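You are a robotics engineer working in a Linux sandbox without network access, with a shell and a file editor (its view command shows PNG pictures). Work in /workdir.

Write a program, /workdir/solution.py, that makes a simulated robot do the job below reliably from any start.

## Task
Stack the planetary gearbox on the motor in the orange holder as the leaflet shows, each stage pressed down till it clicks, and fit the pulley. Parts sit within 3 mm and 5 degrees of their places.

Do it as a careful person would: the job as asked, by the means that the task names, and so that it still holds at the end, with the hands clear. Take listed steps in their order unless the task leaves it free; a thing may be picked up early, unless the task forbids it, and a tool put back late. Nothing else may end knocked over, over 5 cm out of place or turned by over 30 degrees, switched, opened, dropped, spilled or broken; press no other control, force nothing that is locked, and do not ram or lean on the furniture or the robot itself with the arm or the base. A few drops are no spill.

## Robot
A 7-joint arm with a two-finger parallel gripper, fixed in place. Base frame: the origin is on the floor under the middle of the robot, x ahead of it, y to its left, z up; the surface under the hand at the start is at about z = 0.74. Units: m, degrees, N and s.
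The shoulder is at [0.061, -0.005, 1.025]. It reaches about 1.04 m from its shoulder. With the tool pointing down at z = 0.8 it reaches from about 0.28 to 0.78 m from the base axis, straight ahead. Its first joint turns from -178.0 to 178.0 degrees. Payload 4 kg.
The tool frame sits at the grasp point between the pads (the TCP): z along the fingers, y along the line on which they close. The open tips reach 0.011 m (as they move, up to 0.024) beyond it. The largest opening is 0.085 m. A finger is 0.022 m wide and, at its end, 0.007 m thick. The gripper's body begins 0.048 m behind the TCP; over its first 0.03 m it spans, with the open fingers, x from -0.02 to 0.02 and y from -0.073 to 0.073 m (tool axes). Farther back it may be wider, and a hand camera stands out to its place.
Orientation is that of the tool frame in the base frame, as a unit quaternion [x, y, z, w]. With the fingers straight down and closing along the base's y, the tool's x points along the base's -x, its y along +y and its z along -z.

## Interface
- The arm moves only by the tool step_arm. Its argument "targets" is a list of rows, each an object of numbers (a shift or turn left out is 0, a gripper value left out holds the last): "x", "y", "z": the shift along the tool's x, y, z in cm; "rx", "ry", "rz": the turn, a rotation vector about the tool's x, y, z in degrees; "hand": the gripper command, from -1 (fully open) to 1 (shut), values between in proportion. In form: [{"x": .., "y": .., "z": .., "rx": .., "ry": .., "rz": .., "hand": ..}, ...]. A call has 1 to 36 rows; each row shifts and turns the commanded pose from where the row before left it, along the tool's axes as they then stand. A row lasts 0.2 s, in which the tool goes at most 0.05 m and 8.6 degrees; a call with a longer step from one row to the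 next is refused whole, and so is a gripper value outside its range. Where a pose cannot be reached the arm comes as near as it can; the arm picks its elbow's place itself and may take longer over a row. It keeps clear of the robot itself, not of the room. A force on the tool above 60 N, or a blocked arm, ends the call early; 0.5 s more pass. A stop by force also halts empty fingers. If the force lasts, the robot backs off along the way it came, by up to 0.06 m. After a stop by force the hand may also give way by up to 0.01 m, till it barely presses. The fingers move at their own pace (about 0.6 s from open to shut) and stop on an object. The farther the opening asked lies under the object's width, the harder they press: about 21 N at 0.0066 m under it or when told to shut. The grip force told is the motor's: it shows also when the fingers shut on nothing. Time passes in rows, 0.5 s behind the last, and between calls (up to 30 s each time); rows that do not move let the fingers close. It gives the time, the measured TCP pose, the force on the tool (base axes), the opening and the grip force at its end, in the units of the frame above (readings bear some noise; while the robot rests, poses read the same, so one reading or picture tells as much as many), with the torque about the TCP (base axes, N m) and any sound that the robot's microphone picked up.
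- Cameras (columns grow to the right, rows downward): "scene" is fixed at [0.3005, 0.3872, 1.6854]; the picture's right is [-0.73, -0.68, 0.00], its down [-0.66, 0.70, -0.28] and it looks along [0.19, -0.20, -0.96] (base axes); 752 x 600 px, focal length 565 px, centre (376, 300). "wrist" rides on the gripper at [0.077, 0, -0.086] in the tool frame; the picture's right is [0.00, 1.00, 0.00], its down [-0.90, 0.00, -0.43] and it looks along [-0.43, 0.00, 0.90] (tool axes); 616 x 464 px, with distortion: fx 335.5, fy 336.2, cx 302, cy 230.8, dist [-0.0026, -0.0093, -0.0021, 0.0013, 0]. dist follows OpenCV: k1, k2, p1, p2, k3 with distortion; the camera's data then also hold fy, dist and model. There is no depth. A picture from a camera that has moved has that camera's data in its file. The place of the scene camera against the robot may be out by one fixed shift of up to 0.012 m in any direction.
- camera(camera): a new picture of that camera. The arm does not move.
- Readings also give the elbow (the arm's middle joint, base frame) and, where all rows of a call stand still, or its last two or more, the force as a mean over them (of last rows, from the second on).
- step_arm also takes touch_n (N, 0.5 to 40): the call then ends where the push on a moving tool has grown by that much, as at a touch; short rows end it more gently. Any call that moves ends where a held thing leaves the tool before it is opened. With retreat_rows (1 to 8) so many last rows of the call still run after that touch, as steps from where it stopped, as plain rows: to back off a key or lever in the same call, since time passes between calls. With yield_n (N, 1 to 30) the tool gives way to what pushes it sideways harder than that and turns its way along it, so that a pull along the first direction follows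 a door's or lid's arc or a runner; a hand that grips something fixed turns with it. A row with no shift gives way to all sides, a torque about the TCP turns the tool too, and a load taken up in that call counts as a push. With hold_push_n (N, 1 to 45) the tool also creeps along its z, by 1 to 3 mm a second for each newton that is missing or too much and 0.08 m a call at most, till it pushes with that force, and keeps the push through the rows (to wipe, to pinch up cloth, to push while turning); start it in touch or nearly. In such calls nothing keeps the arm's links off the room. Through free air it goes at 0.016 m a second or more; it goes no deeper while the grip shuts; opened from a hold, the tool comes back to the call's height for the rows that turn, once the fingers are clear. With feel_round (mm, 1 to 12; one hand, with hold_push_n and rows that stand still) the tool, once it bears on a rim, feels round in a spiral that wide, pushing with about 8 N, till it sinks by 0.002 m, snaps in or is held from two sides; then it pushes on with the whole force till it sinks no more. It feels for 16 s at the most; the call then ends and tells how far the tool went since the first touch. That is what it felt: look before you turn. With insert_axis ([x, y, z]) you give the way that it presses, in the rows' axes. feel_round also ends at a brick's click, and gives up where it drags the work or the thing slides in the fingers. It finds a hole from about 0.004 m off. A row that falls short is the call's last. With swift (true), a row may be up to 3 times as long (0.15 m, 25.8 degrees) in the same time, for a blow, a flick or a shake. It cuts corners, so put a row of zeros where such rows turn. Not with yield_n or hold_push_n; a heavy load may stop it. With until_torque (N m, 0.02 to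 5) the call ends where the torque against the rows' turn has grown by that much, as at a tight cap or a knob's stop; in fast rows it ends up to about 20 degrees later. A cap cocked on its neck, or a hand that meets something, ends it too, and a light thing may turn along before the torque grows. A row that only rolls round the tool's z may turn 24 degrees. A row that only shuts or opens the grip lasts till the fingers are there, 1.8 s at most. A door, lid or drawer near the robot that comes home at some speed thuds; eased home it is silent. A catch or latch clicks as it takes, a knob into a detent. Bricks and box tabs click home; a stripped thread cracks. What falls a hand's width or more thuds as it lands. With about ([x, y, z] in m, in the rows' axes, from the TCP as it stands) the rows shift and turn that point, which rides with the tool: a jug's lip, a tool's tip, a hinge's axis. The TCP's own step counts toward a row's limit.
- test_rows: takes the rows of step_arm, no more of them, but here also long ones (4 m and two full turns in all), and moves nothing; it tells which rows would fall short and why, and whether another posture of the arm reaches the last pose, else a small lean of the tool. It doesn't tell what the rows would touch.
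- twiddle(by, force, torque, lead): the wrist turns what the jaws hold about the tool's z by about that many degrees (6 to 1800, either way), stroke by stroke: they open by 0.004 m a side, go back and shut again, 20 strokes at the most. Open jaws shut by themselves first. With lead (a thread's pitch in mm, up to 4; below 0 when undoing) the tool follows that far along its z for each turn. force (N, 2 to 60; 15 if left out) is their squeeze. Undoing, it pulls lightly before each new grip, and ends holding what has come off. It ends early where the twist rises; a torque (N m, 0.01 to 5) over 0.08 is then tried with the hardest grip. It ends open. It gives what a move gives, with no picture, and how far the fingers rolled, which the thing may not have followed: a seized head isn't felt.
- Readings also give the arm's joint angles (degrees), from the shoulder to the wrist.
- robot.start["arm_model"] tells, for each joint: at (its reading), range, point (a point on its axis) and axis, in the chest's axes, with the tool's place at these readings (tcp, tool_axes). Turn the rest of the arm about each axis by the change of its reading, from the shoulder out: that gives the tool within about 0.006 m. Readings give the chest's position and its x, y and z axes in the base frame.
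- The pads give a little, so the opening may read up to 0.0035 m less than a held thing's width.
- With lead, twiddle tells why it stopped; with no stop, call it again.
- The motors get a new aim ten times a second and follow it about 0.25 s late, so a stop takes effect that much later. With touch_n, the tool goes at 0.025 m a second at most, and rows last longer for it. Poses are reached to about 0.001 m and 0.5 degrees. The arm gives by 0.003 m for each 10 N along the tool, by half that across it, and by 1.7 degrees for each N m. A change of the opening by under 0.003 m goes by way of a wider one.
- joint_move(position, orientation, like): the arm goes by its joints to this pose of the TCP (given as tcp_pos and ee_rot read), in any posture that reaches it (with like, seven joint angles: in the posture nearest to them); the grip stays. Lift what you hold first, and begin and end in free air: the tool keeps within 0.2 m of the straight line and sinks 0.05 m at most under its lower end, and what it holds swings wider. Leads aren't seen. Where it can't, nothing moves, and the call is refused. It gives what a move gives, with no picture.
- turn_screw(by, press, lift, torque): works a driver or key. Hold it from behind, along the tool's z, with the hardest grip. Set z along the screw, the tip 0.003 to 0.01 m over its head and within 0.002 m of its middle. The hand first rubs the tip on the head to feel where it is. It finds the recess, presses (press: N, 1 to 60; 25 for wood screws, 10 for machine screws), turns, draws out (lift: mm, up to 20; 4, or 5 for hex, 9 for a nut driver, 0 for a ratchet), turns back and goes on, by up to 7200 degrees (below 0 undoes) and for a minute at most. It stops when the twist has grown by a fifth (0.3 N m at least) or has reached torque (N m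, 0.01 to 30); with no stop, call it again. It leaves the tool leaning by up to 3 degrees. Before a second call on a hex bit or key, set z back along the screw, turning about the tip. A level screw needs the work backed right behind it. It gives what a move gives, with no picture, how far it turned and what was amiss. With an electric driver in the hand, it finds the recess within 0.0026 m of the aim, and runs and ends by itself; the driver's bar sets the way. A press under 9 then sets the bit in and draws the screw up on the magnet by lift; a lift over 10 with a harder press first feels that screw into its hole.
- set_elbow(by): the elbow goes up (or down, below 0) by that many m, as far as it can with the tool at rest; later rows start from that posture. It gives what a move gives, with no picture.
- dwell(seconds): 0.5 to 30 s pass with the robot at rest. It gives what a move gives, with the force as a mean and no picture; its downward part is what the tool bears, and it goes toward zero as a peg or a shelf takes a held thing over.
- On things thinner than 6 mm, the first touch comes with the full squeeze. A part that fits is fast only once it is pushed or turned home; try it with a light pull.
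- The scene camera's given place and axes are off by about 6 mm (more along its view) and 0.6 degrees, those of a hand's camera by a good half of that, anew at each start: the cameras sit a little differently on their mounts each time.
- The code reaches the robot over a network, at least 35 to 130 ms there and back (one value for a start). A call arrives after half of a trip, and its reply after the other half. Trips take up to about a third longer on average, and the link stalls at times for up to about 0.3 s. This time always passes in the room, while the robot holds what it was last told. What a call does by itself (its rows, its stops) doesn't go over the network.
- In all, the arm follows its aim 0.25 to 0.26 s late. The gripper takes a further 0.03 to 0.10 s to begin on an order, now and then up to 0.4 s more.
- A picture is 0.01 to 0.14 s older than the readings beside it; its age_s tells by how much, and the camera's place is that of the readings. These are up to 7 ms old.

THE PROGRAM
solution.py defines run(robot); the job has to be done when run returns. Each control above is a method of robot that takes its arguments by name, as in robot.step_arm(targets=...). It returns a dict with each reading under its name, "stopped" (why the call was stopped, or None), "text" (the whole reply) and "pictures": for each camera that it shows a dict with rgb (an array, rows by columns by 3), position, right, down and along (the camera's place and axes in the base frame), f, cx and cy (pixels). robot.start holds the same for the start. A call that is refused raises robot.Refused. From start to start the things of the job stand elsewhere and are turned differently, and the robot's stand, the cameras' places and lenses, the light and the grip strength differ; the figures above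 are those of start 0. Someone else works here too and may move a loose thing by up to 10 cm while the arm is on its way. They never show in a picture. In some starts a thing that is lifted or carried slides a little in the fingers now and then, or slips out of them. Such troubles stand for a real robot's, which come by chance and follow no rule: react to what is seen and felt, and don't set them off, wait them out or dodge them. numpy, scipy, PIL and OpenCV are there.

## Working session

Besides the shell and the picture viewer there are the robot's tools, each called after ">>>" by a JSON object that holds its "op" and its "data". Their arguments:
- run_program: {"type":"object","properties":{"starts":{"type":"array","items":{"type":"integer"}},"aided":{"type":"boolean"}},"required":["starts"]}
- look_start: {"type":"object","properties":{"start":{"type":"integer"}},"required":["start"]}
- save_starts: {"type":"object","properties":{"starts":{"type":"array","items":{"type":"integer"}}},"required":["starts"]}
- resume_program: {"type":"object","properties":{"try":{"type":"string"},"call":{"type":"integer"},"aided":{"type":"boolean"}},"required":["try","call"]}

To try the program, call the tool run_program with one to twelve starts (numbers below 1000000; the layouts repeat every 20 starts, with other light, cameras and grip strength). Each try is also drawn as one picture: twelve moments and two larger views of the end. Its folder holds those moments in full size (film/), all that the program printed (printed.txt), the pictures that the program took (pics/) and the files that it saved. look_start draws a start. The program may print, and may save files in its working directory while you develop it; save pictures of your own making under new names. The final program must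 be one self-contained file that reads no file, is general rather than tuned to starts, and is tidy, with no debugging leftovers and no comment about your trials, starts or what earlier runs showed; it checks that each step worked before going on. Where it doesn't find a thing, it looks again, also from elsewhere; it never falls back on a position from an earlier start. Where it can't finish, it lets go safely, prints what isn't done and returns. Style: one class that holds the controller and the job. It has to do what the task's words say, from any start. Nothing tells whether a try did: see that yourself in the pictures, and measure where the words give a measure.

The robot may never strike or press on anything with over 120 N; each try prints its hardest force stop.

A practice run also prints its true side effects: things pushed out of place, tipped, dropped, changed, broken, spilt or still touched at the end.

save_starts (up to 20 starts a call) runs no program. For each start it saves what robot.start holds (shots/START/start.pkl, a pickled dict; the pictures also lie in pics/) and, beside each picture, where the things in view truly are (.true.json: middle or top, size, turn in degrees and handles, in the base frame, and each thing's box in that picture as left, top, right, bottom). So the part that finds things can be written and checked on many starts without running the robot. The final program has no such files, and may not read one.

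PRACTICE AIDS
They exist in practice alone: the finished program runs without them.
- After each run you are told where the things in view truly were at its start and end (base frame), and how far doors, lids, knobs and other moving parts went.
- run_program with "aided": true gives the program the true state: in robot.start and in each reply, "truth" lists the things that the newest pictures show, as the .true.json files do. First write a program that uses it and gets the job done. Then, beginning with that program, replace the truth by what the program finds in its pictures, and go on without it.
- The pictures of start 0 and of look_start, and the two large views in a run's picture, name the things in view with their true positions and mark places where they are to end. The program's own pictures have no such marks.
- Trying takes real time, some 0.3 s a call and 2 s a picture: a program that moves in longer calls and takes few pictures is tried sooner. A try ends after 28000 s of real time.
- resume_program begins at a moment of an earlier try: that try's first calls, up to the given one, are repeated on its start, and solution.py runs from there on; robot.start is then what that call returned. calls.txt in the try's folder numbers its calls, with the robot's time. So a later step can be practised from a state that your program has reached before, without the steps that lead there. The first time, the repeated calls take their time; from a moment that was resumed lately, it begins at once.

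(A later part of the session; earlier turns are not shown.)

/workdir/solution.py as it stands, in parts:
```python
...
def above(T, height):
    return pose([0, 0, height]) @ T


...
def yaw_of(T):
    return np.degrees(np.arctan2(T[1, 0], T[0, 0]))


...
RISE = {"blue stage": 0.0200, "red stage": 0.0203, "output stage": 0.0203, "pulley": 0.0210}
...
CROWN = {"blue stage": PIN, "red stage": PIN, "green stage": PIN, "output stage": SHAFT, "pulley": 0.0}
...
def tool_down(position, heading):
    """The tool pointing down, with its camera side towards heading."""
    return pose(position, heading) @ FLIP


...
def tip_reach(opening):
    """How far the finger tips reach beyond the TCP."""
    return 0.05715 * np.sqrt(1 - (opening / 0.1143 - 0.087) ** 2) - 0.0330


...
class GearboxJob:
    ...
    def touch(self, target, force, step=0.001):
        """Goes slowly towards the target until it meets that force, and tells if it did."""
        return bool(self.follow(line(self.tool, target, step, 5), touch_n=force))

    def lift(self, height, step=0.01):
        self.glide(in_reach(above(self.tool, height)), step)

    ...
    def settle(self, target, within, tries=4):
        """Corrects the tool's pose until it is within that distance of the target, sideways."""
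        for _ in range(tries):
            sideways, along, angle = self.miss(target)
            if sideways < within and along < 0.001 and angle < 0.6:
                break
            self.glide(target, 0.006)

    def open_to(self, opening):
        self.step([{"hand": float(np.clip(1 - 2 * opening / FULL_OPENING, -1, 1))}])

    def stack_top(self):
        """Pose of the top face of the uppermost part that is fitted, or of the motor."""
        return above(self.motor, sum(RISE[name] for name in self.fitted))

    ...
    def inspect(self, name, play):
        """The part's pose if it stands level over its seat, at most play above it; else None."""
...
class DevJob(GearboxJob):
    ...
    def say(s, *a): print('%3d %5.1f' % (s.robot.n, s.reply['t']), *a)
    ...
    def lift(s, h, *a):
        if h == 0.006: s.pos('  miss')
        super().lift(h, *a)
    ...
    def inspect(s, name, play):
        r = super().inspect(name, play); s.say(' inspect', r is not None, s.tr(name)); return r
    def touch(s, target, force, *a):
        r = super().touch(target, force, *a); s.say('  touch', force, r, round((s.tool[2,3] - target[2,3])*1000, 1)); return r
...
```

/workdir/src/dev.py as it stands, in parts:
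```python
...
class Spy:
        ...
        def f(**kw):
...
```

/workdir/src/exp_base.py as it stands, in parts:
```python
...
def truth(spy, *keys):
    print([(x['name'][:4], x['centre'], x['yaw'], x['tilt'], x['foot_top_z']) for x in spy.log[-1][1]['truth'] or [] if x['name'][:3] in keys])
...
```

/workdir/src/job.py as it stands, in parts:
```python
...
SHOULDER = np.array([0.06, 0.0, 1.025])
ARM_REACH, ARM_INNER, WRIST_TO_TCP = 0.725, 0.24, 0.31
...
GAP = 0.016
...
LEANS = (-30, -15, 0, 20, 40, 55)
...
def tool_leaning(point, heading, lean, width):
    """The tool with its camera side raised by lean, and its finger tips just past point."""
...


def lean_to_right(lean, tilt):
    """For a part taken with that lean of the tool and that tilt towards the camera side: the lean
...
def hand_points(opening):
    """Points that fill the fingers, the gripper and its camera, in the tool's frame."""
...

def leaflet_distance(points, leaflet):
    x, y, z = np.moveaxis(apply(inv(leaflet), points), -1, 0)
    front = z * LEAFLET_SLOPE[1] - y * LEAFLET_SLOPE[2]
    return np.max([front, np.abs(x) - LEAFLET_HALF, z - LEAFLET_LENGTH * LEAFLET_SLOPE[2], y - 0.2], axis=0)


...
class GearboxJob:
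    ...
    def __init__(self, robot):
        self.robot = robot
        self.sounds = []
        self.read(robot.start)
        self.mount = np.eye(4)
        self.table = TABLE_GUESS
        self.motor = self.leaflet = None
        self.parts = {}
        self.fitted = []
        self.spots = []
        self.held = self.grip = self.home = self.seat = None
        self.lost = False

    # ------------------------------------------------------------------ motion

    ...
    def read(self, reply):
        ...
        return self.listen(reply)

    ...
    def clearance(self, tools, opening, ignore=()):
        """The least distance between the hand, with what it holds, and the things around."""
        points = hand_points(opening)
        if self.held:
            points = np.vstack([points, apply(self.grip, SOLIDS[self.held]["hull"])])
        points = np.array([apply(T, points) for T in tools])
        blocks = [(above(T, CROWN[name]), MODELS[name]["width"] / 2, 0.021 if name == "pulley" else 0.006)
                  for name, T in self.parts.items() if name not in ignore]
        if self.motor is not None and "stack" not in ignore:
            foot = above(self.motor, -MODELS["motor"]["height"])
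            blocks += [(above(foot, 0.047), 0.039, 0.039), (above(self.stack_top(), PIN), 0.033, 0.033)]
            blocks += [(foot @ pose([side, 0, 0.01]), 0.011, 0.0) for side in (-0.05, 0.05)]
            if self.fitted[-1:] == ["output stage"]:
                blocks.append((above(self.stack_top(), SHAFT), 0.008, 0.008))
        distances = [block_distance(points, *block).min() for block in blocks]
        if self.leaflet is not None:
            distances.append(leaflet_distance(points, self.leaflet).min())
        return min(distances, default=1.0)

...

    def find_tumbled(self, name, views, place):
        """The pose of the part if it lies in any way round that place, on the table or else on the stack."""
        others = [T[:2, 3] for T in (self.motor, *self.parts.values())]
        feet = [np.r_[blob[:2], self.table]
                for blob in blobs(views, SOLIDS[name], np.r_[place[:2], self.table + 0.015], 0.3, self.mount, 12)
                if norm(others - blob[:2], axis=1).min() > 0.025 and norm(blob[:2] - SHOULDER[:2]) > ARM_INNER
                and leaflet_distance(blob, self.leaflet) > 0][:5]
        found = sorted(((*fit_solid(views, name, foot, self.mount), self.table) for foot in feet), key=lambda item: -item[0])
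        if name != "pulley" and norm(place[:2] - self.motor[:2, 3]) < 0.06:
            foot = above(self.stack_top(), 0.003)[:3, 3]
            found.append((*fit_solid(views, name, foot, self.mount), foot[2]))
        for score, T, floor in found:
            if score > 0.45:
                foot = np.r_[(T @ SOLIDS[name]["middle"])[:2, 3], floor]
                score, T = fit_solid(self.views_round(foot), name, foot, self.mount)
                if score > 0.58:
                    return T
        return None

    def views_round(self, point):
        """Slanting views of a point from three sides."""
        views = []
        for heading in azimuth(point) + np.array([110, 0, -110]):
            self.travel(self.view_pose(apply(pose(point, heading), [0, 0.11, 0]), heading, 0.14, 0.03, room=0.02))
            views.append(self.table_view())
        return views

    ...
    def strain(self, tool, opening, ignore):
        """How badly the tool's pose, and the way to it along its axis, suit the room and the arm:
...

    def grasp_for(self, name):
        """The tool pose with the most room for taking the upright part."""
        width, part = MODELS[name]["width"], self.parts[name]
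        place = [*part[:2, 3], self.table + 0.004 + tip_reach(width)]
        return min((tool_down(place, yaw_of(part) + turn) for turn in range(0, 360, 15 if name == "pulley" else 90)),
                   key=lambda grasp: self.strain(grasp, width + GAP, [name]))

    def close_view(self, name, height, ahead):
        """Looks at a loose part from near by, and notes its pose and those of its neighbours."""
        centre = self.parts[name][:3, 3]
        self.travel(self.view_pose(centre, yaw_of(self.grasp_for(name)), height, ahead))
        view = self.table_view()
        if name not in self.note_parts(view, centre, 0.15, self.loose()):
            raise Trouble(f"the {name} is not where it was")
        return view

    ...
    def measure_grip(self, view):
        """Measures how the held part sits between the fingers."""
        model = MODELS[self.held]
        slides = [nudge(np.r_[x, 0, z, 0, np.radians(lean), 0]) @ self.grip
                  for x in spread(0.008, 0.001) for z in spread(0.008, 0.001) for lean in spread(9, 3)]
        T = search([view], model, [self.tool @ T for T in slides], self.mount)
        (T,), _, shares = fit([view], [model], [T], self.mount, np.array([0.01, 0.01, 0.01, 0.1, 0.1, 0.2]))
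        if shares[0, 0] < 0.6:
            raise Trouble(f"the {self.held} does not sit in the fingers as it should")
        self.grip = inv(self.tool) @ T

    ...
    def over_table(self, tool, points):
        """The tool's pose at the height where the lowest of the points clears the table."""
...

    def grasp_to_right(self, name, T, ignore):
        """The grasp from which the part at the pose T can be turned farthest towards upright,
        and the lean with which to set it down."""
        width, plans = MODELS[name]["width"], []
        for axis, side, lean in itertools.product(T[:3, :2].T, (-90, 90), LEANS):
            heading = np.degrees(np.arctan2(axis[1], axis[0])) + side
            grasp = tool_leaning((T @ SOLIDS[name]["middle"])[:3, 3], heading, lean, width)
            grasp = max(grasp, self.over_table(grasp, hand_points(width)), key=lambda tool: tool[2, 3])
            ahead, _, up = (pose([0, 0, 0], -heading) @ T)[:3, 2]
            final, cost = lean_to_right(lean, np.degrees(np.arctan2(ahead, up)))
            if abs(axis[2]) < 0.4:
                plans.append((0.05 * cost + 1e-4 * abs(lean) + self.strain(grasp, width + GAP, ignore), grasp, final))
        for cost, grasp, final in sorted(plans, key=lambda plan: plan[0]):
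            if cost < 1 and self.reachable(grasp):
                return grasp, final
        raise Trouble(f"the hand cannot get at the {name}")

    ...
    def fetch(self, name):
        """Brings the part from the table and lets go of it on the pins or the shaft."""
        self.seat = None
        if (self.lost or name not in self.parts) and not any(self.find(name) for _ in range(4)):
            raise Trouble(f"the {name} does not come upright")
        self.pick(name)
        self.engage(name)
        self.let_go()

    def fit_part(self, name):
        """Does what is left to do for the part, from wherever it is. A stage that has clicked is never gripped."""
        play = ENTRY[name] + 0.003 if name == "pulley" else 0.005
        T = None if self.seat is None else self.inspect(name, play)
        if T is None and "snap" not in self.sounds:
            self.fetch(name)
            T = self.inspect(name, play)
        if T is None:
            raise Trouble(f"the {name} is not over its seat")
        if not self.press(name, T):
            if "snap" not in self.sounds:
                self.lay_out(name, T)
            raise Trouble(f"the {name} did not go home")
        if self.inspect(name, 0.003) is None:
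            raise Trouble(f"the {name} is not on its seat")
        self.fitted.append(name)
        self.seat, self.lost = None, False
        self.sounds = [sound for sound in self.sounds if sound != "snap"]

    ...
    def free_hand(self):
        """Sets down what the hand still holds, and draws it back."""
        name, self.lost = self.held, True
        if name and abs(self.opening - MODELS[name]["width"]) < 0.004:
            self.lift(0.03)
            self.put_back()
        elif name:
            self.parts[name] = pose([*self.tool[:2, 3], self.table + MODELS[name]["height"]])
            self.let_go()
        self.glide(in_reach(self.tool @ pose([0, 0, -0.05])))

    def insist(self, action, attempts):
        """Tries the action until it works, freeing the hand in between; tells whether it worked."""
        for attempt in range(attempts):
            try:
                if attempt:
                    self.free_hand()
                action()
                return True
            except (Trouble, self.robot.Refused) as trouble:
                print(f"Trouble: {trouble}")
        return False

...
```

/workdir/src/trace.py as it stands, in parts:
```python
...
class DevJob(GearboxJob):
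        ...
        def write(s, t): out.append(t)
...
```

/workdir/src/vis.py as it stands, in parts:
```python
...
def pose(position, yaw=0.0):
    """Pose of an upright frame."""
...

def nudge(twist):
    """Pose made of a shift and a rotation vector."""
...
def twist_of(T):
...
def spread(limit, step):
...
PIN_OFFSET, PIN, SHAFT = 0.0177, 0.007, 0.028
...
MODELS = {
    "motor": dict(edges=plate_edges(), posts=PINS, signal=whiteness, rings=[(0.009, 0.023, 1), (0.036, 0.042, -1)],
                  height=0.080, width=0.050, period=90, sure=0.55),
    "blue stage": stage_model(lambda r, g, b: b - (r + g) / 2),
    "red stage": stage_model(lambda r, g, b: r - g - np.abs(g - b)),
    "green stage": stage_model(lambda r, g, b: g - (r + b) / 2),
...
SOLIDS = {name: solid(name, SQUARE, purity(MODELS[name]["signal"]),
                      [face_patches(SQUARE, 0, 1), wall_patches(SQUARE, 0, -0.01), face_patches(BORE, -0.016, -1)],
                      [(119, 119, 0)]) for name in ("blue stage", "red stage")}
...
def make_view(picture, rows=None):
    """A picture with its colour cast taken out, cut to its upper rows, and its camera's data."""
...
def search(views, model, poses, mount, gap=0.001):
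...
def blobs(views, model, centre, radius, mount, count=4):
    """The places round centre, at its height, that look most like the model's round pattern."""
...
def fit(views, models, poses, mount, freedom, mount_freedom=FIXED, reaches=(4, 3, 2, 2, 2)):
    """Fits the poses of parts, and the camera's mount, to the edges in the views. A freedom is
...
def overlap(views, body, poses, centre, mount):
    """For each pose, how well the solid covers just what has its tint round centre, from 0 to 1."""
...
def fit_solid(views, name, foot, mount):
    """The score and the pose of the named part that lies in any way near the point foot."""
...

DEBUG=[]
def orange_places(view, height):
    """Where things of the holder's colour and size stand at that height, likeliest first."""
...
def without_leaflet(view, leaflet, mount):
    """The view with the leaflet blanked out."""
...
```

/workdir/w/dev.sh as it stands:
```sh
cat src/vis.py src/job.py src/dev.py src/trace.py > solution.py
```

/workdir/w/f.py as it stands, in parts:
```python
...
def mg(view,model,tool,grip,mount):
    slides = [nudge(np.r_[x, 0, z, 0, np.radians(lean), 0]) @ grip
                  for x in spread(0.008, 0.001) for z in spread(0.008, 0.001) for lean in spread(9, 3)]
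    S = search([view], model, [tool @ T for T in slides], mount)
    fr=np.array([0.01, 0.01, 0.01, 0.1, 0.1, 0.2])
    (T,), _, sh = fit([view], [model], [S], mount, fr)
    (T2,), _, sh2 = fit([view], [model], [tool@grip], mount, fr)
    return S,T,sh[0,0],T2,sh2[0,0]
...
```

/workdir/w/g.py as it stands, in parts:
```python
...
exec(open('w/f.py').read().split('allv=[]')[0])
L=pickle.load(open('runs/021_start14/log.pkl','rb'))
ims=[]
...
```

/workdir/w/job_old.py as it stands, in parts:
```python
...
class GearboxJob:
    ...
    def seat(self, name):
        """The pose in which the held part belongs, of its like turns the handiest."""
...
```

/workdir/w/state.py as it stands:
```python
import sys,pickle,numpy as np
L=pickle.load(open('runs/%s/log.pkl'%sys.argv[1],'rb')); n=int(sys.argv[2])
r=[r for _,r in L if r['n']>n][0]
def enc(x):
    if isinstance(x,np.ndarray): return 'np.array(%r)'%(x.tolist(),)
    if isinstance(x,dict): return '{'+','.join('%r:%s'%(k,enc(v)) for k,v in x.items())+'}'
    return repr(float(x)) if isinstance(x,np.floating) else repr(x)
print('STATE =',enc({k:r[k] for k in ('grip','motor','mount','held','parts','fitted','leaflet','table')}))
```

View /workdir/w/z.png

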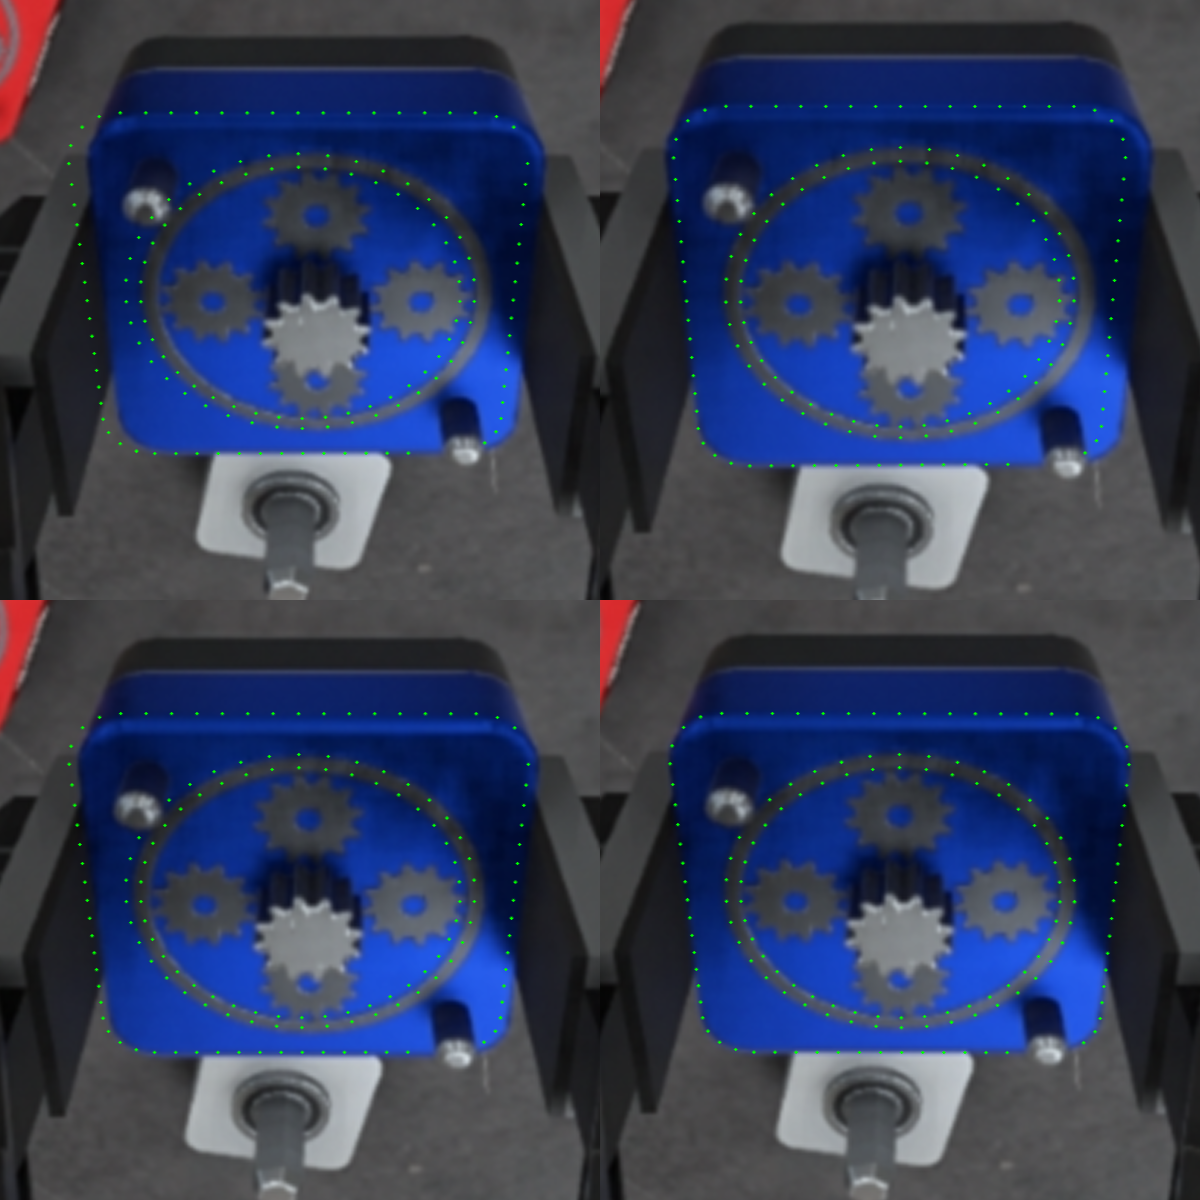

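```bash
cd /workdir && python3 - <<'E'
s=open('src/job.py').read()
old=s[s.index("        slides = [nudge(np.r_[x, 0, z"):s.index("        (T,), _, shares = fit([view], [model], [T], self.mount, np.array([0.01")]
new='''        leans = [nudge(np.radians([0, 0, 0, 0, lean, 0])) @ self.grip for lean in spread(9, 3)]
        slides = itertools.product(spread(0.008, 0.001), spread(0.003, 0.001), spread(0.009, 0.001))
        T = search([view], model, np.vstack([self.tool @ pose(slide) @ leans for slide in slides]), self.mount)
'''
s=s.replace(old,new)
open('src/job.py','w').write(s)
s=open('w/f.py').read()
a=s.index("    slides ="); b=s.index("    fr=")
s=s[:a]+'''    leans = [nudge(np.radians([0, 0, 0, 0, lean, 0])) @ grip for lean in spread(9, 3)]
    slides = itertools.product(spread(0.008, 0.001), spread(0.003, 0.001), spread(0.009, 0.001))
    S = search([view], model, np.vstack([tool @ pose(slide) @ leans for slide in slides]), mount)
'''+s[b:]
open('w/f.py','w').write(s)
E
time python3 w/f.py 021; cat src/exp_base.py; head -c 600 src/state.py; echo; cat src/exp3.py; sed -n '312,326p' runs/021_start17/calls.txt
```

```text
021_start0/l 177 output stage search [ 1.  2.  0.  0. -0. -0.] fit [ 0.3  1.6 -0.7 -0.4  1.4  0.1] 0.82 direct [-0.9  1.6 -0.5  0.1 -1.  -0.6] 0.64
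021_start1/l 67 blue stage search [ 0. -0. -8.  0. -0.  0.] fit [ 0.1 -0.4 -7.7 -0.3 -0.2  0.4] 0.89 direct [-1.5 -1.  -2.1  2.1  1.1  4. ] 0.1
021_start1/l 176 red stage search [-1.  0. -4. -0. -0.  0.] fit [-0.7 -0.1 -4.5  0.4 -1.3  0.5] 0.95 direct [ 2.2 -0.2 -3.3  1.9 -2.3 -0.3] 0.22
021_start1/l 421 output stage search [ 1.  -0.8 -1.   3.  -0.   0. ] fit [ 1.3 -0.8 -0.4  1.2 -0.5 -0.2] 0.97 direct [ 1.3  1.1 -1.1 -0.9 -0.3 -0.3] 0.63
021_start14/ 44 blue stage search [ 0. -2.  0.  0.  0. -0.] fit [-0.4 -2.  -0.4 -0.2  0.2 -0.1] 0.76 direct [-4.1 -1.  -5.4  2.1  3.4 -0.4] 0.49
021_start19/ 36 blue stage search [ 0. -1. -1. -0.  0. -0.] fit [-0.4 -0.8 -0.1  0.2 -0.1 -0.2] 0.69 direct [-0.4 -0.8 -0.   0.3 -0.1 -0.2] 0.7
blue stage 29 [[68.9 74.7 89.2]
 [10.1 57.  89.2]]
red stage 37 [[77.9 83.6 95.3]
 [21.6 79.5 95.3]]
output stage 27 [[72.3 74.3 86. ]
 [63.  66.4 84.9]]
pulley 17 [[80.6 85.5 91.8]
 [80.6 85.5 91.8]]
import sys
def setup(robot):
    spy = Spy(robot); j = GearboxJob(spy); spy.job = j
    j.__dict__.update(STATE)
    seat = j.seat(j.held)
    def show(tag):
        e = twist_of(inv(seat) @ j.tool @ j.grip); R = seat[:3,:3].T
        print(tag, 'pos', e[:3]*1000, 'rot', np.degrees(e[3:]), 'F', R @ j.reply.get('mean force', j.reply['force']), 'T', R @ j.reply['wrist_torque'], 'n', spy.n)
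        return e[2]
    return spy, j, seat, show
def truth(spy, *keys):
    print([(x['name'][:4], x['centre'], x['yaw'], x['tilt'], x['foot_top_z']) for x in spy.log[-1][1]['truth'] or [] if x['name'][:3] in keys])
def pulltest(j, show, n=4):
    j.step([{}]*6, hold_push_n=1); show('ease')
    for i in range(n):
        j.step([dict(z=-0.1), {}, {}]); show('pull')
STATE = {'grip':np.array([[0.0015189192980344043, -0.999761523913114, 0.021785045033134012, 2.2255752756217273e-05], [-0.9999691325573958, -0.0016864523667505414, -0.007673969691410611, -0.0008418759229682493], [0.007708879073903623, -0.021772716443850024, -0.9997332254167012, 0.005342655349433456], [0.0, 0.0, 0.0, 1.0]]),'motor':np.array([[0.710117313249616, -0.7040833767553006, 0.0, 0.40339768646351054], [0.7040833767553006, 0.710117313249616, 0.0, -0.24723654776928186], [0.0, 0.0, 1.0, 0.8198764016940902], [0.0, 0.0, 0.0, 1.0]]),'mount':np.array([[0.999997219467514, -0.0023306743085417143, 
import sys
def run(robot):
    spy = Spy(robot); j = GearboxJob(spy); spy.job = j
    try:
        views = j.survey(); print('joints', j.reply['joint angles'], list(j.parts))
        j.calibrate(views)
        for name in ('motor',) + ORDER:
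            T = j.motor if name == 'motor' else j.parts[name]
            heads = sorted([yaw_of(T) + k * 90 for k in range(4)], key=lambda h: wrap(h - azimuth(T[:3, 3])))
            for h in heads:
                if abs(wrap(h - azimuth(T[:3, 3]))) > 140: continue
                for height, ahead in ((0.06, 0.077), (0.045, 0.02), (0.006, 0.0)):
                    target = j.view_pose(T[:3, 3], h, height, ahead)
                    if j.clearance([target], j.opening, [name, 'stack'] if name == 'motor' else [name]) < 0.006: print('skip', name, h, height); continue
                    if height < 0.01:
                        j.glide(pose([0, 0, 0.035]) @ target); j.glide(target, 0.008)
                    else: j.travel(target)
                    j.look(None); spy.log[-1][1]['target'] = name
                    if height < 0.01: j.glide(pose([0, 0, 0.045]) @ target)
    except Exception: traceback.print_exc(file=sys.stdout)
    pickle.dump(spy.log, open('log.pkl', 'wb'))
312 634.1 s step_arm
313 635.9 s step_arm
314 636.9 s step_arm
315 637.6 s step_arm
316 639.6 s step_arm
317 639.7 s camera
318 641.0 s step_arm
319 642.4 s step_arm
320 645.7 s step_arm
321 647.1 s step_arm
322 648.3 s step_arm
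323 649.5 s step_arm
324 649.6 s camera
325 650.6 s step_arm
326 655.6 s step_arm
real	1m50.264s
user	1m41.320s
sys	0m12.417s
```

```bash
cd /workdir && cat > w/state.py <<'E'
import sys,pickle; sys.path.insert(0,'w')
from tools import *
L=pickle.load(open(sys.argv[1]+'/log.pkl','rb')); n=int(sys.argv[2])
d=[d for t,d in L if d['n']<=n][-1]
def r(x):
    if isinstance(x,np.ndarray): return 'np.array(%r)'%x.tolist()
    if isinstance(x,dict): return '{'+','.join('%r:%s'%(k,r(v)) for k,v in x.items())+'}'
    if isinstance(x,np.floating): return repr(float(x))
    return repr(x)
print('STATE = '+r({k:d[k] for k in('grip','motor','mount','held','parts','fitted','leaflet','table')}))
E
python3 w/state.py runs/021_start17 317 > src/state.py
cat > src/exp8.py <<'E'
def MAIN(j):
    j.__dict__.update(STATE); name = 'output stage'
    j.seat = j.stack_top() @ pose([0, 0, RISE[name]])
    def show(tag): j.say(tag, (j.tool[:3,3] - j.seat[:3,3])*1000, j.reply.get('mean force', j.reply['force']), j.reply['wrist_torque'], j.sounds)
    T = above(j.seat, 0.00195)
    j.open_to(0)
    home = tool_down(above(j.seat, CROWN[name] + tip_reach(j.opening))[:3, 3], yaw_of(j.tool))
    j.settle(above(home, 0.00795), 0.0015); show('over')
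    j.touch(above(home, -0.012), 8); show('8')
    for f in (8, 8):
        j.touch(above(home, -0.012), f); show(f)
    j.lift(0.015); show('up')
    j.touch(above(home, -0.012), 8); show('8')
    j.lift(0.015); show('up')
    j.inspect(name, 0.003)
    print([(k, v['centre'], v['yaw'], v['tilt']) for k, v in j.robot.truth.items() if 'stage' in k])
E
sh w/dev.sh; cat src/state.py src/exp8.py >> solution.py
```

```text
(no output)
```

>>> {"op": "resume_program", "data": {"try": "021_start17", "call": 317, "aided": true}}

```text
start 17: the program ran to its end; ended at 662 s after 14 calls; force stops 0; side effects: none; picture: runs/022_start17/film.png
truly, at the start (base frame, m): toothed pulley middle [0.439, 0.424, 0.749], turned -152.0 degrees; blue gear stage middle [0.513, 0.343, 0.753], turned -120.0 degrees; red gear stage middle [0.654, 0.119, 0.753], turned -2.0 degrees; output stage middle [0.524, 0.192, 0.764], turned 8.0 degrees; green gear stage middle [0.453, 0.29, 0.753], turned -53.0 degrees; arm motor middle [0.601, 0.262, 0.785], turned -45.0 degrees; planetary gearbox leaflet middle [0.741, 0.374, 0.873], turned -48.0 degrees
truly, at the end (base frame, m): toothed pulley middle [0.379, 0.416, 0.749], turned -154.0 degrees; blue gear stage middle [0.488, 0.287, 0.768], turned -61.0 degrees; red gear stage middle [0.602, 0.267, 0.839], turned 127.0 degrees; output stage middle [0.601, 0.263, 0.876], turned -46.0 degrees; arm motor middle [0.601, 0.262, 0.785], turned -45.0 degrees; planetary gearbox leaflet middle [0.741, 0.374, 0.873], turned -48.0 degrees; green gear stage middle [0.446, 0.285, 0.753], turned -59.0 degrees
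misses 0 layouts 0 sounds []
```

```bash
cd /workdir && cat > w/h.py <<'E'
import sys,pickle,glob,time; sys.path.insert(0,'w')
from tools import *
np.set_printoptions(precision=1)
def polish(views,name,T,floor,mount):
    body=SOLIDS[name]; rng=np.random.default_rng(0)
    M=T@body['middle']; centre=M[:3,3]
    for size in (1,1,1,0.7,0.5,0.3):
        tw=rng.normal(0,size,(500,6))*[0.003,0.003,0.003,0.15,0.15,0.15]; tw[0]=0
        P=np.array([M@nudge(t)@inv(body['middle']) for t in tw])
        sc=overlap(views,body,P,centre,mount)
        top=np.argsort(-sc)[:10]
        M=M@nudge(tw[top].mean(0))
    T=M@inv(body['middle'])
    return overlap(views,body,T[None],centre,mount)[0],T
def tilt(T): return np.degrees(np.arccos(np.clip(T[2,2],-1,1)))
K={'pulley': 'toothed pulley','output stage':'output stage','blue stage':'blue gear stage','red stage':'red gear stage'}
for f in sorted(glob.glob('runs/021*/log.pkl')+glob.glob('runs/020*/log.pkl')):
    L=pickle.load(open(f,'rb')); grp=[]
    for tag,d in L:
        if tag=='table_view/views_round':
            grp.append(d)
            if len(grp)==3:
                name=[n for n in ('blue stage','red stage','output stage','pulley') if n not in d['fitted']][0]
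                tr=[x for g in grp for x in g['truth'] if x['name']==K[name]]
                if tr:
                    x=tr[-1]; c=np.array(x['centre'])
                    views=[without_leaflet(make_view(g['pictures']['wrist'],272),g['leaflet'],g['mount']) for g in grp]
                    floor=d['table'] if c[2]<0.8 else d['motor'][2,3]+0.0202*len(d['fitted'])+0.003
                    s,T=fit_solid(views,name,np.r_[c[:2]+0.003,floor],d['mount'])
                    t0=time.time(); s2,T2=polish(views,name,T,floor,d['mount'])
                    m=lambda T:(T@SOLIDS[name]['middle'])[:3,3]*1000
                    print(f[5:16],d['n'],name[:4],'true',c*1000,x['tilt'],'| %.2f %3.0f'%(s,tilt(T)),'| %.2f %3.0f'%(s2,tilt(T2)),m(T2)-m(T),'%.0f'%np.degrees(norm(twist_of(inv(T)@T2)[3:])),'%.1fs'%(time.time()-t0))
                grp=[]
E
python3 w/h.py
```

```text
020_start0/ 51 blue true [518. 229. 753.] 0 | 0.91   0 | 0.88  10 [-2.1 -2.8  0.3] 12 0.4s
020_start0/ 76 blue true [518. 229. 753.] 0 | 0.92   0 | 0.92  12 [-0.5 -4.3  1.5] 12 0.5s
020_start0/ 102 blue true [518. 229. 753.] 0 | 0.92   0 | 0.88   7 [-1.3 -2.5 -1.1] 8 0.4s
020_start0/ 157 blue true [518. 229. 753.] 0 | 0.00   0 | 0.00   6 [ 2.9  1.6 -0.1] 7 0.3s
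020_start0/ 204 blue true [518. 230. 765.] 90 | 0.77  90 | 0.77  88 [-0.8  0.9 -0.7] 3 0.7s
020_start0/ 229 blue true [506. 222. 753.] 168 | 0.65 168 | 0.81 159 [ 2.2 -1.2 -0.8] 17 0.7s
020_start0/ 254 blue true [518. 229. 765.] 90 | 0.75  90 | 0.82  87 [ 2.1 -1.1 -1.9] 4 0.7s
020_start0/ 299 blue true [512. 231. 753.] 0 | 0.89   0 | 0.89   6 [2.5 1.9 2.7] 8 0.7s
020_start1/ 51 blue true [568.  13. 753.] 0 | 0.00   0 | 0.00   6 [ 2.9  1.6 -0.1] 7 0.3s
020_start1/ 77 blue true [568.  13. 753.] 0 | 0.00   0 | 0.00   6 [ 2.9  1.6 -0.1] 7 0.3s
020_start1/ 102 blue true [568.  13. 753.] 0 | 0.00   0 | 0.00   6 [ 2.9  1.6 -0.1] 7 0.3s
020_start1/ 146 blue true [568.  13. 753.] 0 | 0.90   0 | 0.88   1 [-0.7 -0.8  0.8] 1 0.4s
020_start1/ 183 blue true [568.  13. 753.] 0 | 0.00   0 | 0.00   6 [ 2.9  1.6 -0.1] 7 0.3s
020_start1/ 207 blue true [568.  13. 753.] 0 | 0.00   0 | 0.00   6 [ 2.9  1.6 -0.1] 7 0.3s
020_start1/ 239 blue true [565.  14. 765.] 90 | 0.86  90 | 0.91  87 [-0.   0.9  0.7] 4 0.7s
020_start1/ 264 blue true [552.  -1. 753.] 168 | 0.78 168 | 0.79 165 [ 0.4 -0.1 -0.3] 3 0.7s
020_start1/ 290 blue true [570.  12. 765.] 90 | 0.86  90 | 0.89  86 [1.5 0.1 0.3] 6 0.7s
020_start1/ 320 blue true [567.  14. 753.] 0 | 0.88   0 | 0.93  24 [-0.1 -0.7  5.2] 24 0.4s
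020_start12 51 blue true [486. -41. 753.] 0 | 0.88   0 | 0.91  14 [-1.3 -2.  -1. ] 14 0.4s
020_start12 77 blue true [486. -41. 753.] 0 | 0.72  90 | 0.62  90 [ 1.4 -4.1 -0.5] 10 0.4s
020_start12 103 blue true [486. -41. 753.] 0 | 0.89   0 | 0.92  20 [-1.  -0.5  1.4] 20 0.4s
020_start12 129 blue true [486. -41. 753.] 0 | 0.89   0 | 0.94  14 [-0.7 -1.5  0.7] 14 0.4s
020_start12 155 blue true [486. -41. 753.] 0 | 0.88   0 | 0.93  12 [-2.3 -3.4  1.9] 12 0.4s
020_start14 52 blue true [562. 517. 753.] 0 | 0.00   0 | 0.00   6 [ 2.9  1.6 -0.1] 7 0.3s
020_start14 77 blue true [562. 517. 753.] 0 | 0.00   0 | 0.00   6 [ 2.9  1.6 -0.1] 7 0.3s
020_start14 102 blue true [562. 517. 753.] 0 | 0.00   0 | 0.00   6 [ 2.9  1.6 -0.1] 7 0.2s
020_start14 147 blue true [562. 517. 753.] 0 | 0.90   0 | 0.91  16 [-0.7 -3.2  3. ] 16 0.4s
020_start14 184 blue true [562. 517. 753.] 0 | 0.00   0 | 0.00   6 [ 2.9  1.6 -0.1] 7 0.3s
020_start14 231 blue true [563. 517. 765.] 90 | 0.77  90 | 0.80  87 [-1.   0.9 -0.5] 4 0.7s
020_start14 258 blue true [544. 499. 753.] 168 | 0.81 168 | 0.83 168 [-0.3  0.3  0.6] 1 0.6s
020_start14 283 blue true [564. 515. 753.] 168 | 0.79 168 | 0.81 168 [ 0.5 -0.2  0.3] 1 0.6s
020_start14 309 blue true [562. 515. 753.] 168 | 0.80 168 | 0.81 167 [-0.4 -0.1  0.2] 2 0.7s
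020_start14 335 blue true [563. 516. 753.] 168 | 0.81 168 | 0.82 168 [-0.1 -0.2  0.5] 1 0.7s
020_start14 361 blue true [562. 516. 753.] 168 | 0.00   0 | 0.00   6 [ 2.9  1.6 -0.1] 7 0.3s
020_start14 401 blue true [562. 516. 753.] 168 | 0.93 168 | 1.02 156 [ 1.8 -1.8  0.8] 13 0.4s
021_start0/ 118 red  true [607. 255. 860.] 12 | 0.80   0 | 0.81   3 [-0.5  1.   1.5] 5 0.8s
021_start1/ 91 blue true [ 432. -215.  840.] 12 | 0.83   0 | 0.85  13 [-0.   0.9  1.9] 14 0.7s
021_start1/ 200 red  true [ 451. -210.  858.] 12 | 0.86   0 | 0.89  12 [ 2.1 -0.4  0.5] 12 0.5s
021_start1/ 206 red  true [ 451. -210.  858.] 12 | 0.00   0 | 0.90  57 [0.7 6.  0.6] 58 0.4s
021_start1/ 212 red  true [ 451. -210.  858.] 12 | 0.84   0 | 0.85  12 [0.1 0.6 2.2] 12 0.5s
021_start12 59 blue true [ 432. -159.  753.] 168 | 0.80 168 | 0.85 163 [-0.3  0.  -0.8] 6 0.7s
021_start12 85 blue true [489. -40. 753.] 168 | 0.83 168 | 0.86 165 [ 0.   0.3 -0.8] 4 0.7s
021_start12 111 blue true [485. -46. 765.] 90 | 0.76  90 | 0.79  87 [ 1.2 -1.3  0.3] 5 0.7s
021_start12 200 red  true [ 333. -175.  753.] 168 | 0.61 168 | 0.76 167 [ 1.5 -0.9 -0.3] 18 0.7s
021_start12 227 red  true [487. -39. 753.] 168 | 0.79 168 | 0.81 169 [-0.5  0.1  0.3] 2 0.7s
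021_start12 253 red  true [485. -42. 765.] 90 | 0.74  90 | 0.76  86 [ 1.4 -2.2 -0.4] 4 0.7s
021_start12 343 outp true [ 335. -311.  758.] 125 | 0.00   0 | 0.00   6 [ 2.9  1.6 -0.1] 7 0.3s
021_start12 349 outp true [ 335. -311.  758.] 125 | 0.85 126 | 0.86 120 [-1.3 -0.7 -2.9] 7 1.3s
021_start14 90 blue true [614. 264. 840.] 11 | 0.82   0 | 0.86  14 [0.5 0.  3.9] 14 0.7s
021_start14 189 red  true [661. 131. 753.] 168 | 0.76 168 | 0.79 164 [ 1.1  0.2 -1.2] 5 0.7s
021_start14 215 red  true [562. 120. 753.] 168 | 0.81 168 | 0.83 164 [-0.4  0.3 -0.1] 5 0.7s
021_start14 240 red  true [561. 124. 765.] 90 | 0.79  90 | 0.81  87 [-0.1  1.2 -0.4] 3 0.6s
021_start17 62 blue true [494. 323. 753.] 168 | 0.78 168 | 0.80 166 [ 0.1  0.2 -0.7] 3 0.8s
021_start17 87 blue true [499. 374. 765.] 90 | 0.77  90 | 0.81  86 [ 1.3 -2.3 -1.3] 5 0.7s
021_start17 109 blue true [491. 434. 765.] 90 | 0.75  90 | 0.81  85 [ 2.9  0.5 -1.3] 5 0.6s
021_start17 263 outp true [598. 253. 890.] 12 | 0.85   0 | 0.85   6 [0.4 1.5 1.5] 6 0.6s
021_start17 269 outp true [598. 253. 890.] 12 | 0.85   0 | 0.78   7 [-2.6 -0.3  1.1] 7 1.2s
021_start18 58 blue true [ 314. -463.  840.] 11 | 0.84   0 | 0.87   9 [0.7 0.2 2.7] 10 0.7s
021_start18 247 outp true [ 247. -434.  760.] 119 | 0.89 126 | 0.91 121 [ 1.6 -0.8 -1.7] 5 1.2s
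021_start18 272 outp true [ 184. -406.  765.] 90 | 0.84  90 | 0.86  84 [-0.9 -1.3 -1.4] 6 1.2s
021_start19 60 blue true [ 268. -516.  839.] 12 | 0.83   0 | 0.87  14 [ 0.6 -0.5  2. ] 14 0.7s
021_start19 143 red  true [ 310. -459.  765.] 90 | 0.85  90 | 0.85  87 [0.8 1.4 1.2] 4 0.8s
021_start19 241 outp true [ 161. -509.  758.] 125 | 0.96 126 | 0.98 127 [ 0.8 -0.3 -1.8] 2 1.2s
021_start19 266 outp true [ 126. -467.  765.] 90 | 0.88  90 | 0.86  88 [-0.5 -0.3 -0.8] 2 1.2s
021_start19 368 pull true [ 282. -502.  903.] 104 | 0.00   0 | 0.00   6 [ 2.9  1.6 -0.1] 7 0.3s
021_start19 380 pull true [ 282. -502.  903.] 104 | 0.00   0 | 0.00   6 [ 2.9  1.6 -0.1] 7 0.3s
021_start19 407 pull true [ 282. -502.  903.] 104 | 0.00   0 | 0.00   6 [ 2.9  1.6 -0.1] 7 0.3s
021_start19 434 pull true [ 282. -502.  903.] 104 | 0.00   0 | 0.00   6 [ 2.9  1.6 -0.1] 7 0.3s
021_start19 461 pull true [ 282. -502.  903.] 104 | 0.00   0 | 0.00   6 [ 2.9  1.6 -0.1] 7 0.3s
021_start19 488 pull true [ 282. -502.  903.] 104 | 0.00   0 | 0.00   6 [ 2.9  1.6 -0.1] 7 0.3s
021_start19 515 pull true [ 282. -502.  903.] 104 | 0.00   0 | 0.00   6 [ 2.9  1.6 -0.1] 7 0.3s
021_start19 542 pull true [ 282. -502.  903.] 104 | 0.00   0 | 0.00   6 [ 2.9  1.6 -0.1] 7 0.3s
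021_start19 569 pull true [ 282. -502.  903.] 104 | 0.00   0 | 0.00   6 [ 2.9  1.6 -0.1] 7 0.3s
021_start19 596 pull true [ 282. -502.  903.] 104 | 0.00   0 | 0.00   6 [ 2.9  1.6 -0.1] 7 0.4s
```

```bash
cd /workdir && python3 - <<'E'
s=open('src/vis.py').read()
s=s.replace('''DEBUG=[]
def orange_places''','''def polish(views, name, score, T, mount):
    """Lets the solid float free of its rests, and keeps the result if it fits clearly better."""
    body, chance = SOLIDS[name], np.random.default_rng(0)
    middle = T @ body["middle"]
    centre, to_top = middle[:3, 3], inv(body["middle"])
    for size in (1, 1, 1, 1, 0.7, 0.5, 0.3):
        twists = chance.normal(0, size, (500, 6)) * np.repeat([0.003, 0.15], 3)
        scores = overlap(views, body, np.array([middle @ nudge(twist) @ to_top for twist in twists]), centre, mount)
        middle = middle @ nudge(twists[np.argsort(scores)[-10:]].mean(0))
    freed = overlap(views, body, np.array([middle @ to_top]), centre, mount)[0]
    return (freed, middle @ to_top) if freed > score + 0.06 else (score, T)


DEBUG=[]
def orange_places''')
open('src/vis.py','w').write(s)

s=open('src/job.py').read()
a=s.index('    def find_tumbled'); b=s.index('    def views_round')
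s=s[:a]+'''    def find_tumbled(self, name, views, place):
        """The pose of the part if it lies in any way round that place: on the table, on another part
        or on the stack."""
        feet = []
        for blob in blobs(views, SOLIDS[name], np.r_[place[:2], self.table + 0.015], 0.3, self.mount, 12):
            x, y, _ = blob
            gap = min((norm(T[:2, 3] - [x, y]) for T in self.parts.values()), default=1)
            if (norm(self.motor[:2, 3] - [x, y]) > 0.025 and norm(SHOULDER[:2] - [x, y]) > ARM_INNER
                    and leaflet_distance(blob, self.leaflet) > 0):
                feet += [np.array([x, y, self.table])] * bool(gap > 0.025)
                feet += [np.array([x, y, self.table + 0.02])] * bool(gap < 0.05)
        found = [(*fit_solid(views, name, foot, self.mount), foot[2]) for foot in feet[:7]]
        found.sort(key=lambda item: -item[0])
        if name != "pulley" and norm(place[:2] - self.motor[:2, 3]) < 0.06:
            foot = above(self.stack_top(), 0.003)[:3, 3]
            found.append((*fit_solid(views, name, foot, self.mount), foot[2]))
        for score, T, floor in found:
            if score > 0.45:
                foot = np.r_[(T @ SOLIDS[name]["middle"])[:2, 3], floor]
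                near = self.views_round(foot)
                score, T = polish(near, name, *fit_solid(near, name, foot, self.mount), self.mount)
                if score > 0.62:
                    return T
        return None

'''+s[b:]

s=s.replace('''        blocks = [(above(T, CROWN[name]), MODELS[name]["width"] / 2, 0.021 if name == "pulley" else 0.006)
                  for name, T in self.parts.items() if name not in ignore]
''','''        blocks = [block for name, T in self.parts.items() if name not in ignore for block in blocks_of(name, T)]
''')
s=s.replace('''def leaflet_distance(''','''def blocks_of(name, T):
    """The blocks that hold the upright part at the pose T."""
    plate = (above(T, min(CROWN[name], PIN)), MODELS[name]["width"] / 2, 0.021 if name == "pulley" else 0.006)
    return [plate, (above(T, CROWN[name]), 0.008, 0.008)]


def leaflet_distance(''')

a=s.index('        width, plans = MODELS[name]["width"], []'); b=s.index('        for cost, grasp, final in sorted(plans')
s=s[:a]+'''        width, plans = MODELS[name]["width"], []
        axes = [(T @ pose([0, 0, 0], turn))[:3, 0] for turn in range(0, 360, 15 if name == "pulley" else 90)]
        level = [axis for axis in axes if abs(axis[2]) < min(abs(other[2]) for other in axes) + 0.25]
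        for axis, lean, rise in itertools.product(level, LEANS, (0, 0.005, 0.009)):
            heading = np.degrees(np.arctan2(axis[1], axis[0])) + 90
            grasp = tool_leaning(above(T @ SOLIDS[name]["middle"], rise)[:3, 3], heading, lean, width)
            grasp = max(grasp, self.over_table(grasp, hand_points(width)), key=lambda tool: tool[2, 3])
            ahead, _, up = (pose([0, 0, 0], -heading) @ T)[:3, 2]
            final, cost = lean_to_right(lean, np.degrees(np.arctan2(ahead, up)))
            plans.append((0.05 * cost + 1e-4 * abs(lean) + 4 * rise + self.strain(grasp, width + GAP, ignore), grasp, final))
'''+s[b:]

a=s.index('    def grasp_for'); b=s.index('    def close_view')
s=s[:a]+'''    def grasp_for(self, name):
        """The tool pose with the most room for taking the upright part; after setbacks, others as good in turn."""
        width, part = MODELS[name]["width"], self.parts[name]
        place = [*part[:2, 3], self.table + 0.004 + tip_reach(width)]
        grasps = [tool_down(place, yaw_of(part) + turn) for turn in range(0, 360, 15 if name == "pulley" else 90)]
        strains = np.array([self.strain(grasp, width + GAP, [name]) for grasp in grasps])
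        good = np.argsort(strains)[:np.sum(strains < strains.min() + 0.005)]
        return grasps[good[self.setbacks // 2 % len(good)]]

'''+s[b:]
s=s.replace("        self.lost = False\n\n    # ---","        self.setbacks = 0\n\n    # ---")
s=s.replace("(self.lost or name not in self.parts)","(self.setbacks or name not in self.parts)")
s=s.replace("self.seat, self.lost = None, False","self.seat = None")
s=s.replace("name, self.lost = self.held, True","name = self.held")
s=s.replace('''        for attempt in range(attempts):
            try:
                if attempt:
''','''        for self.setbacks in range(attempts):
            try:
                if self.setbacks:
''')
s=s.replace("            self.lost = False\n","")
open('src/job.py','w').write(s)
E
grep -n "lost" src/*.py | head; sed -n '/def insist/,$p' src/job.py; sh w/dev.sh; python3 -c "import solution"
```

```text
    def insist(self, action, attempts):
        """Tries the action until it works, freeing the hand in between; tells whether it worked."""
        for self.setbacks in range(attempts):
            try:
                if self.setbacks:
                    self.free_hand()
                action()
                return True
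            except (Trouble, self.robot.Refused) as trouble:
                print(f"Trouble: {trouble}")
        return False

    def run(self):
        if self.insist(lambda: self.calibrate(self.survey()), 3):
            for name in ORDER:
                if not self.insist(lambda: self.fit_part(name), ATTEMPTS):
                    break
        self.insist(self.free_hand, 3)
        if "pop" in self.sounds:
            print("Not sure: a latch was heard to let go.")
        missing = [name for name in ORDER if name not in self.fitted]
        print("Not fitted: " + ", ".join(missing) if missing else "The gearbox is stacked and the pulley is fitted.")
```

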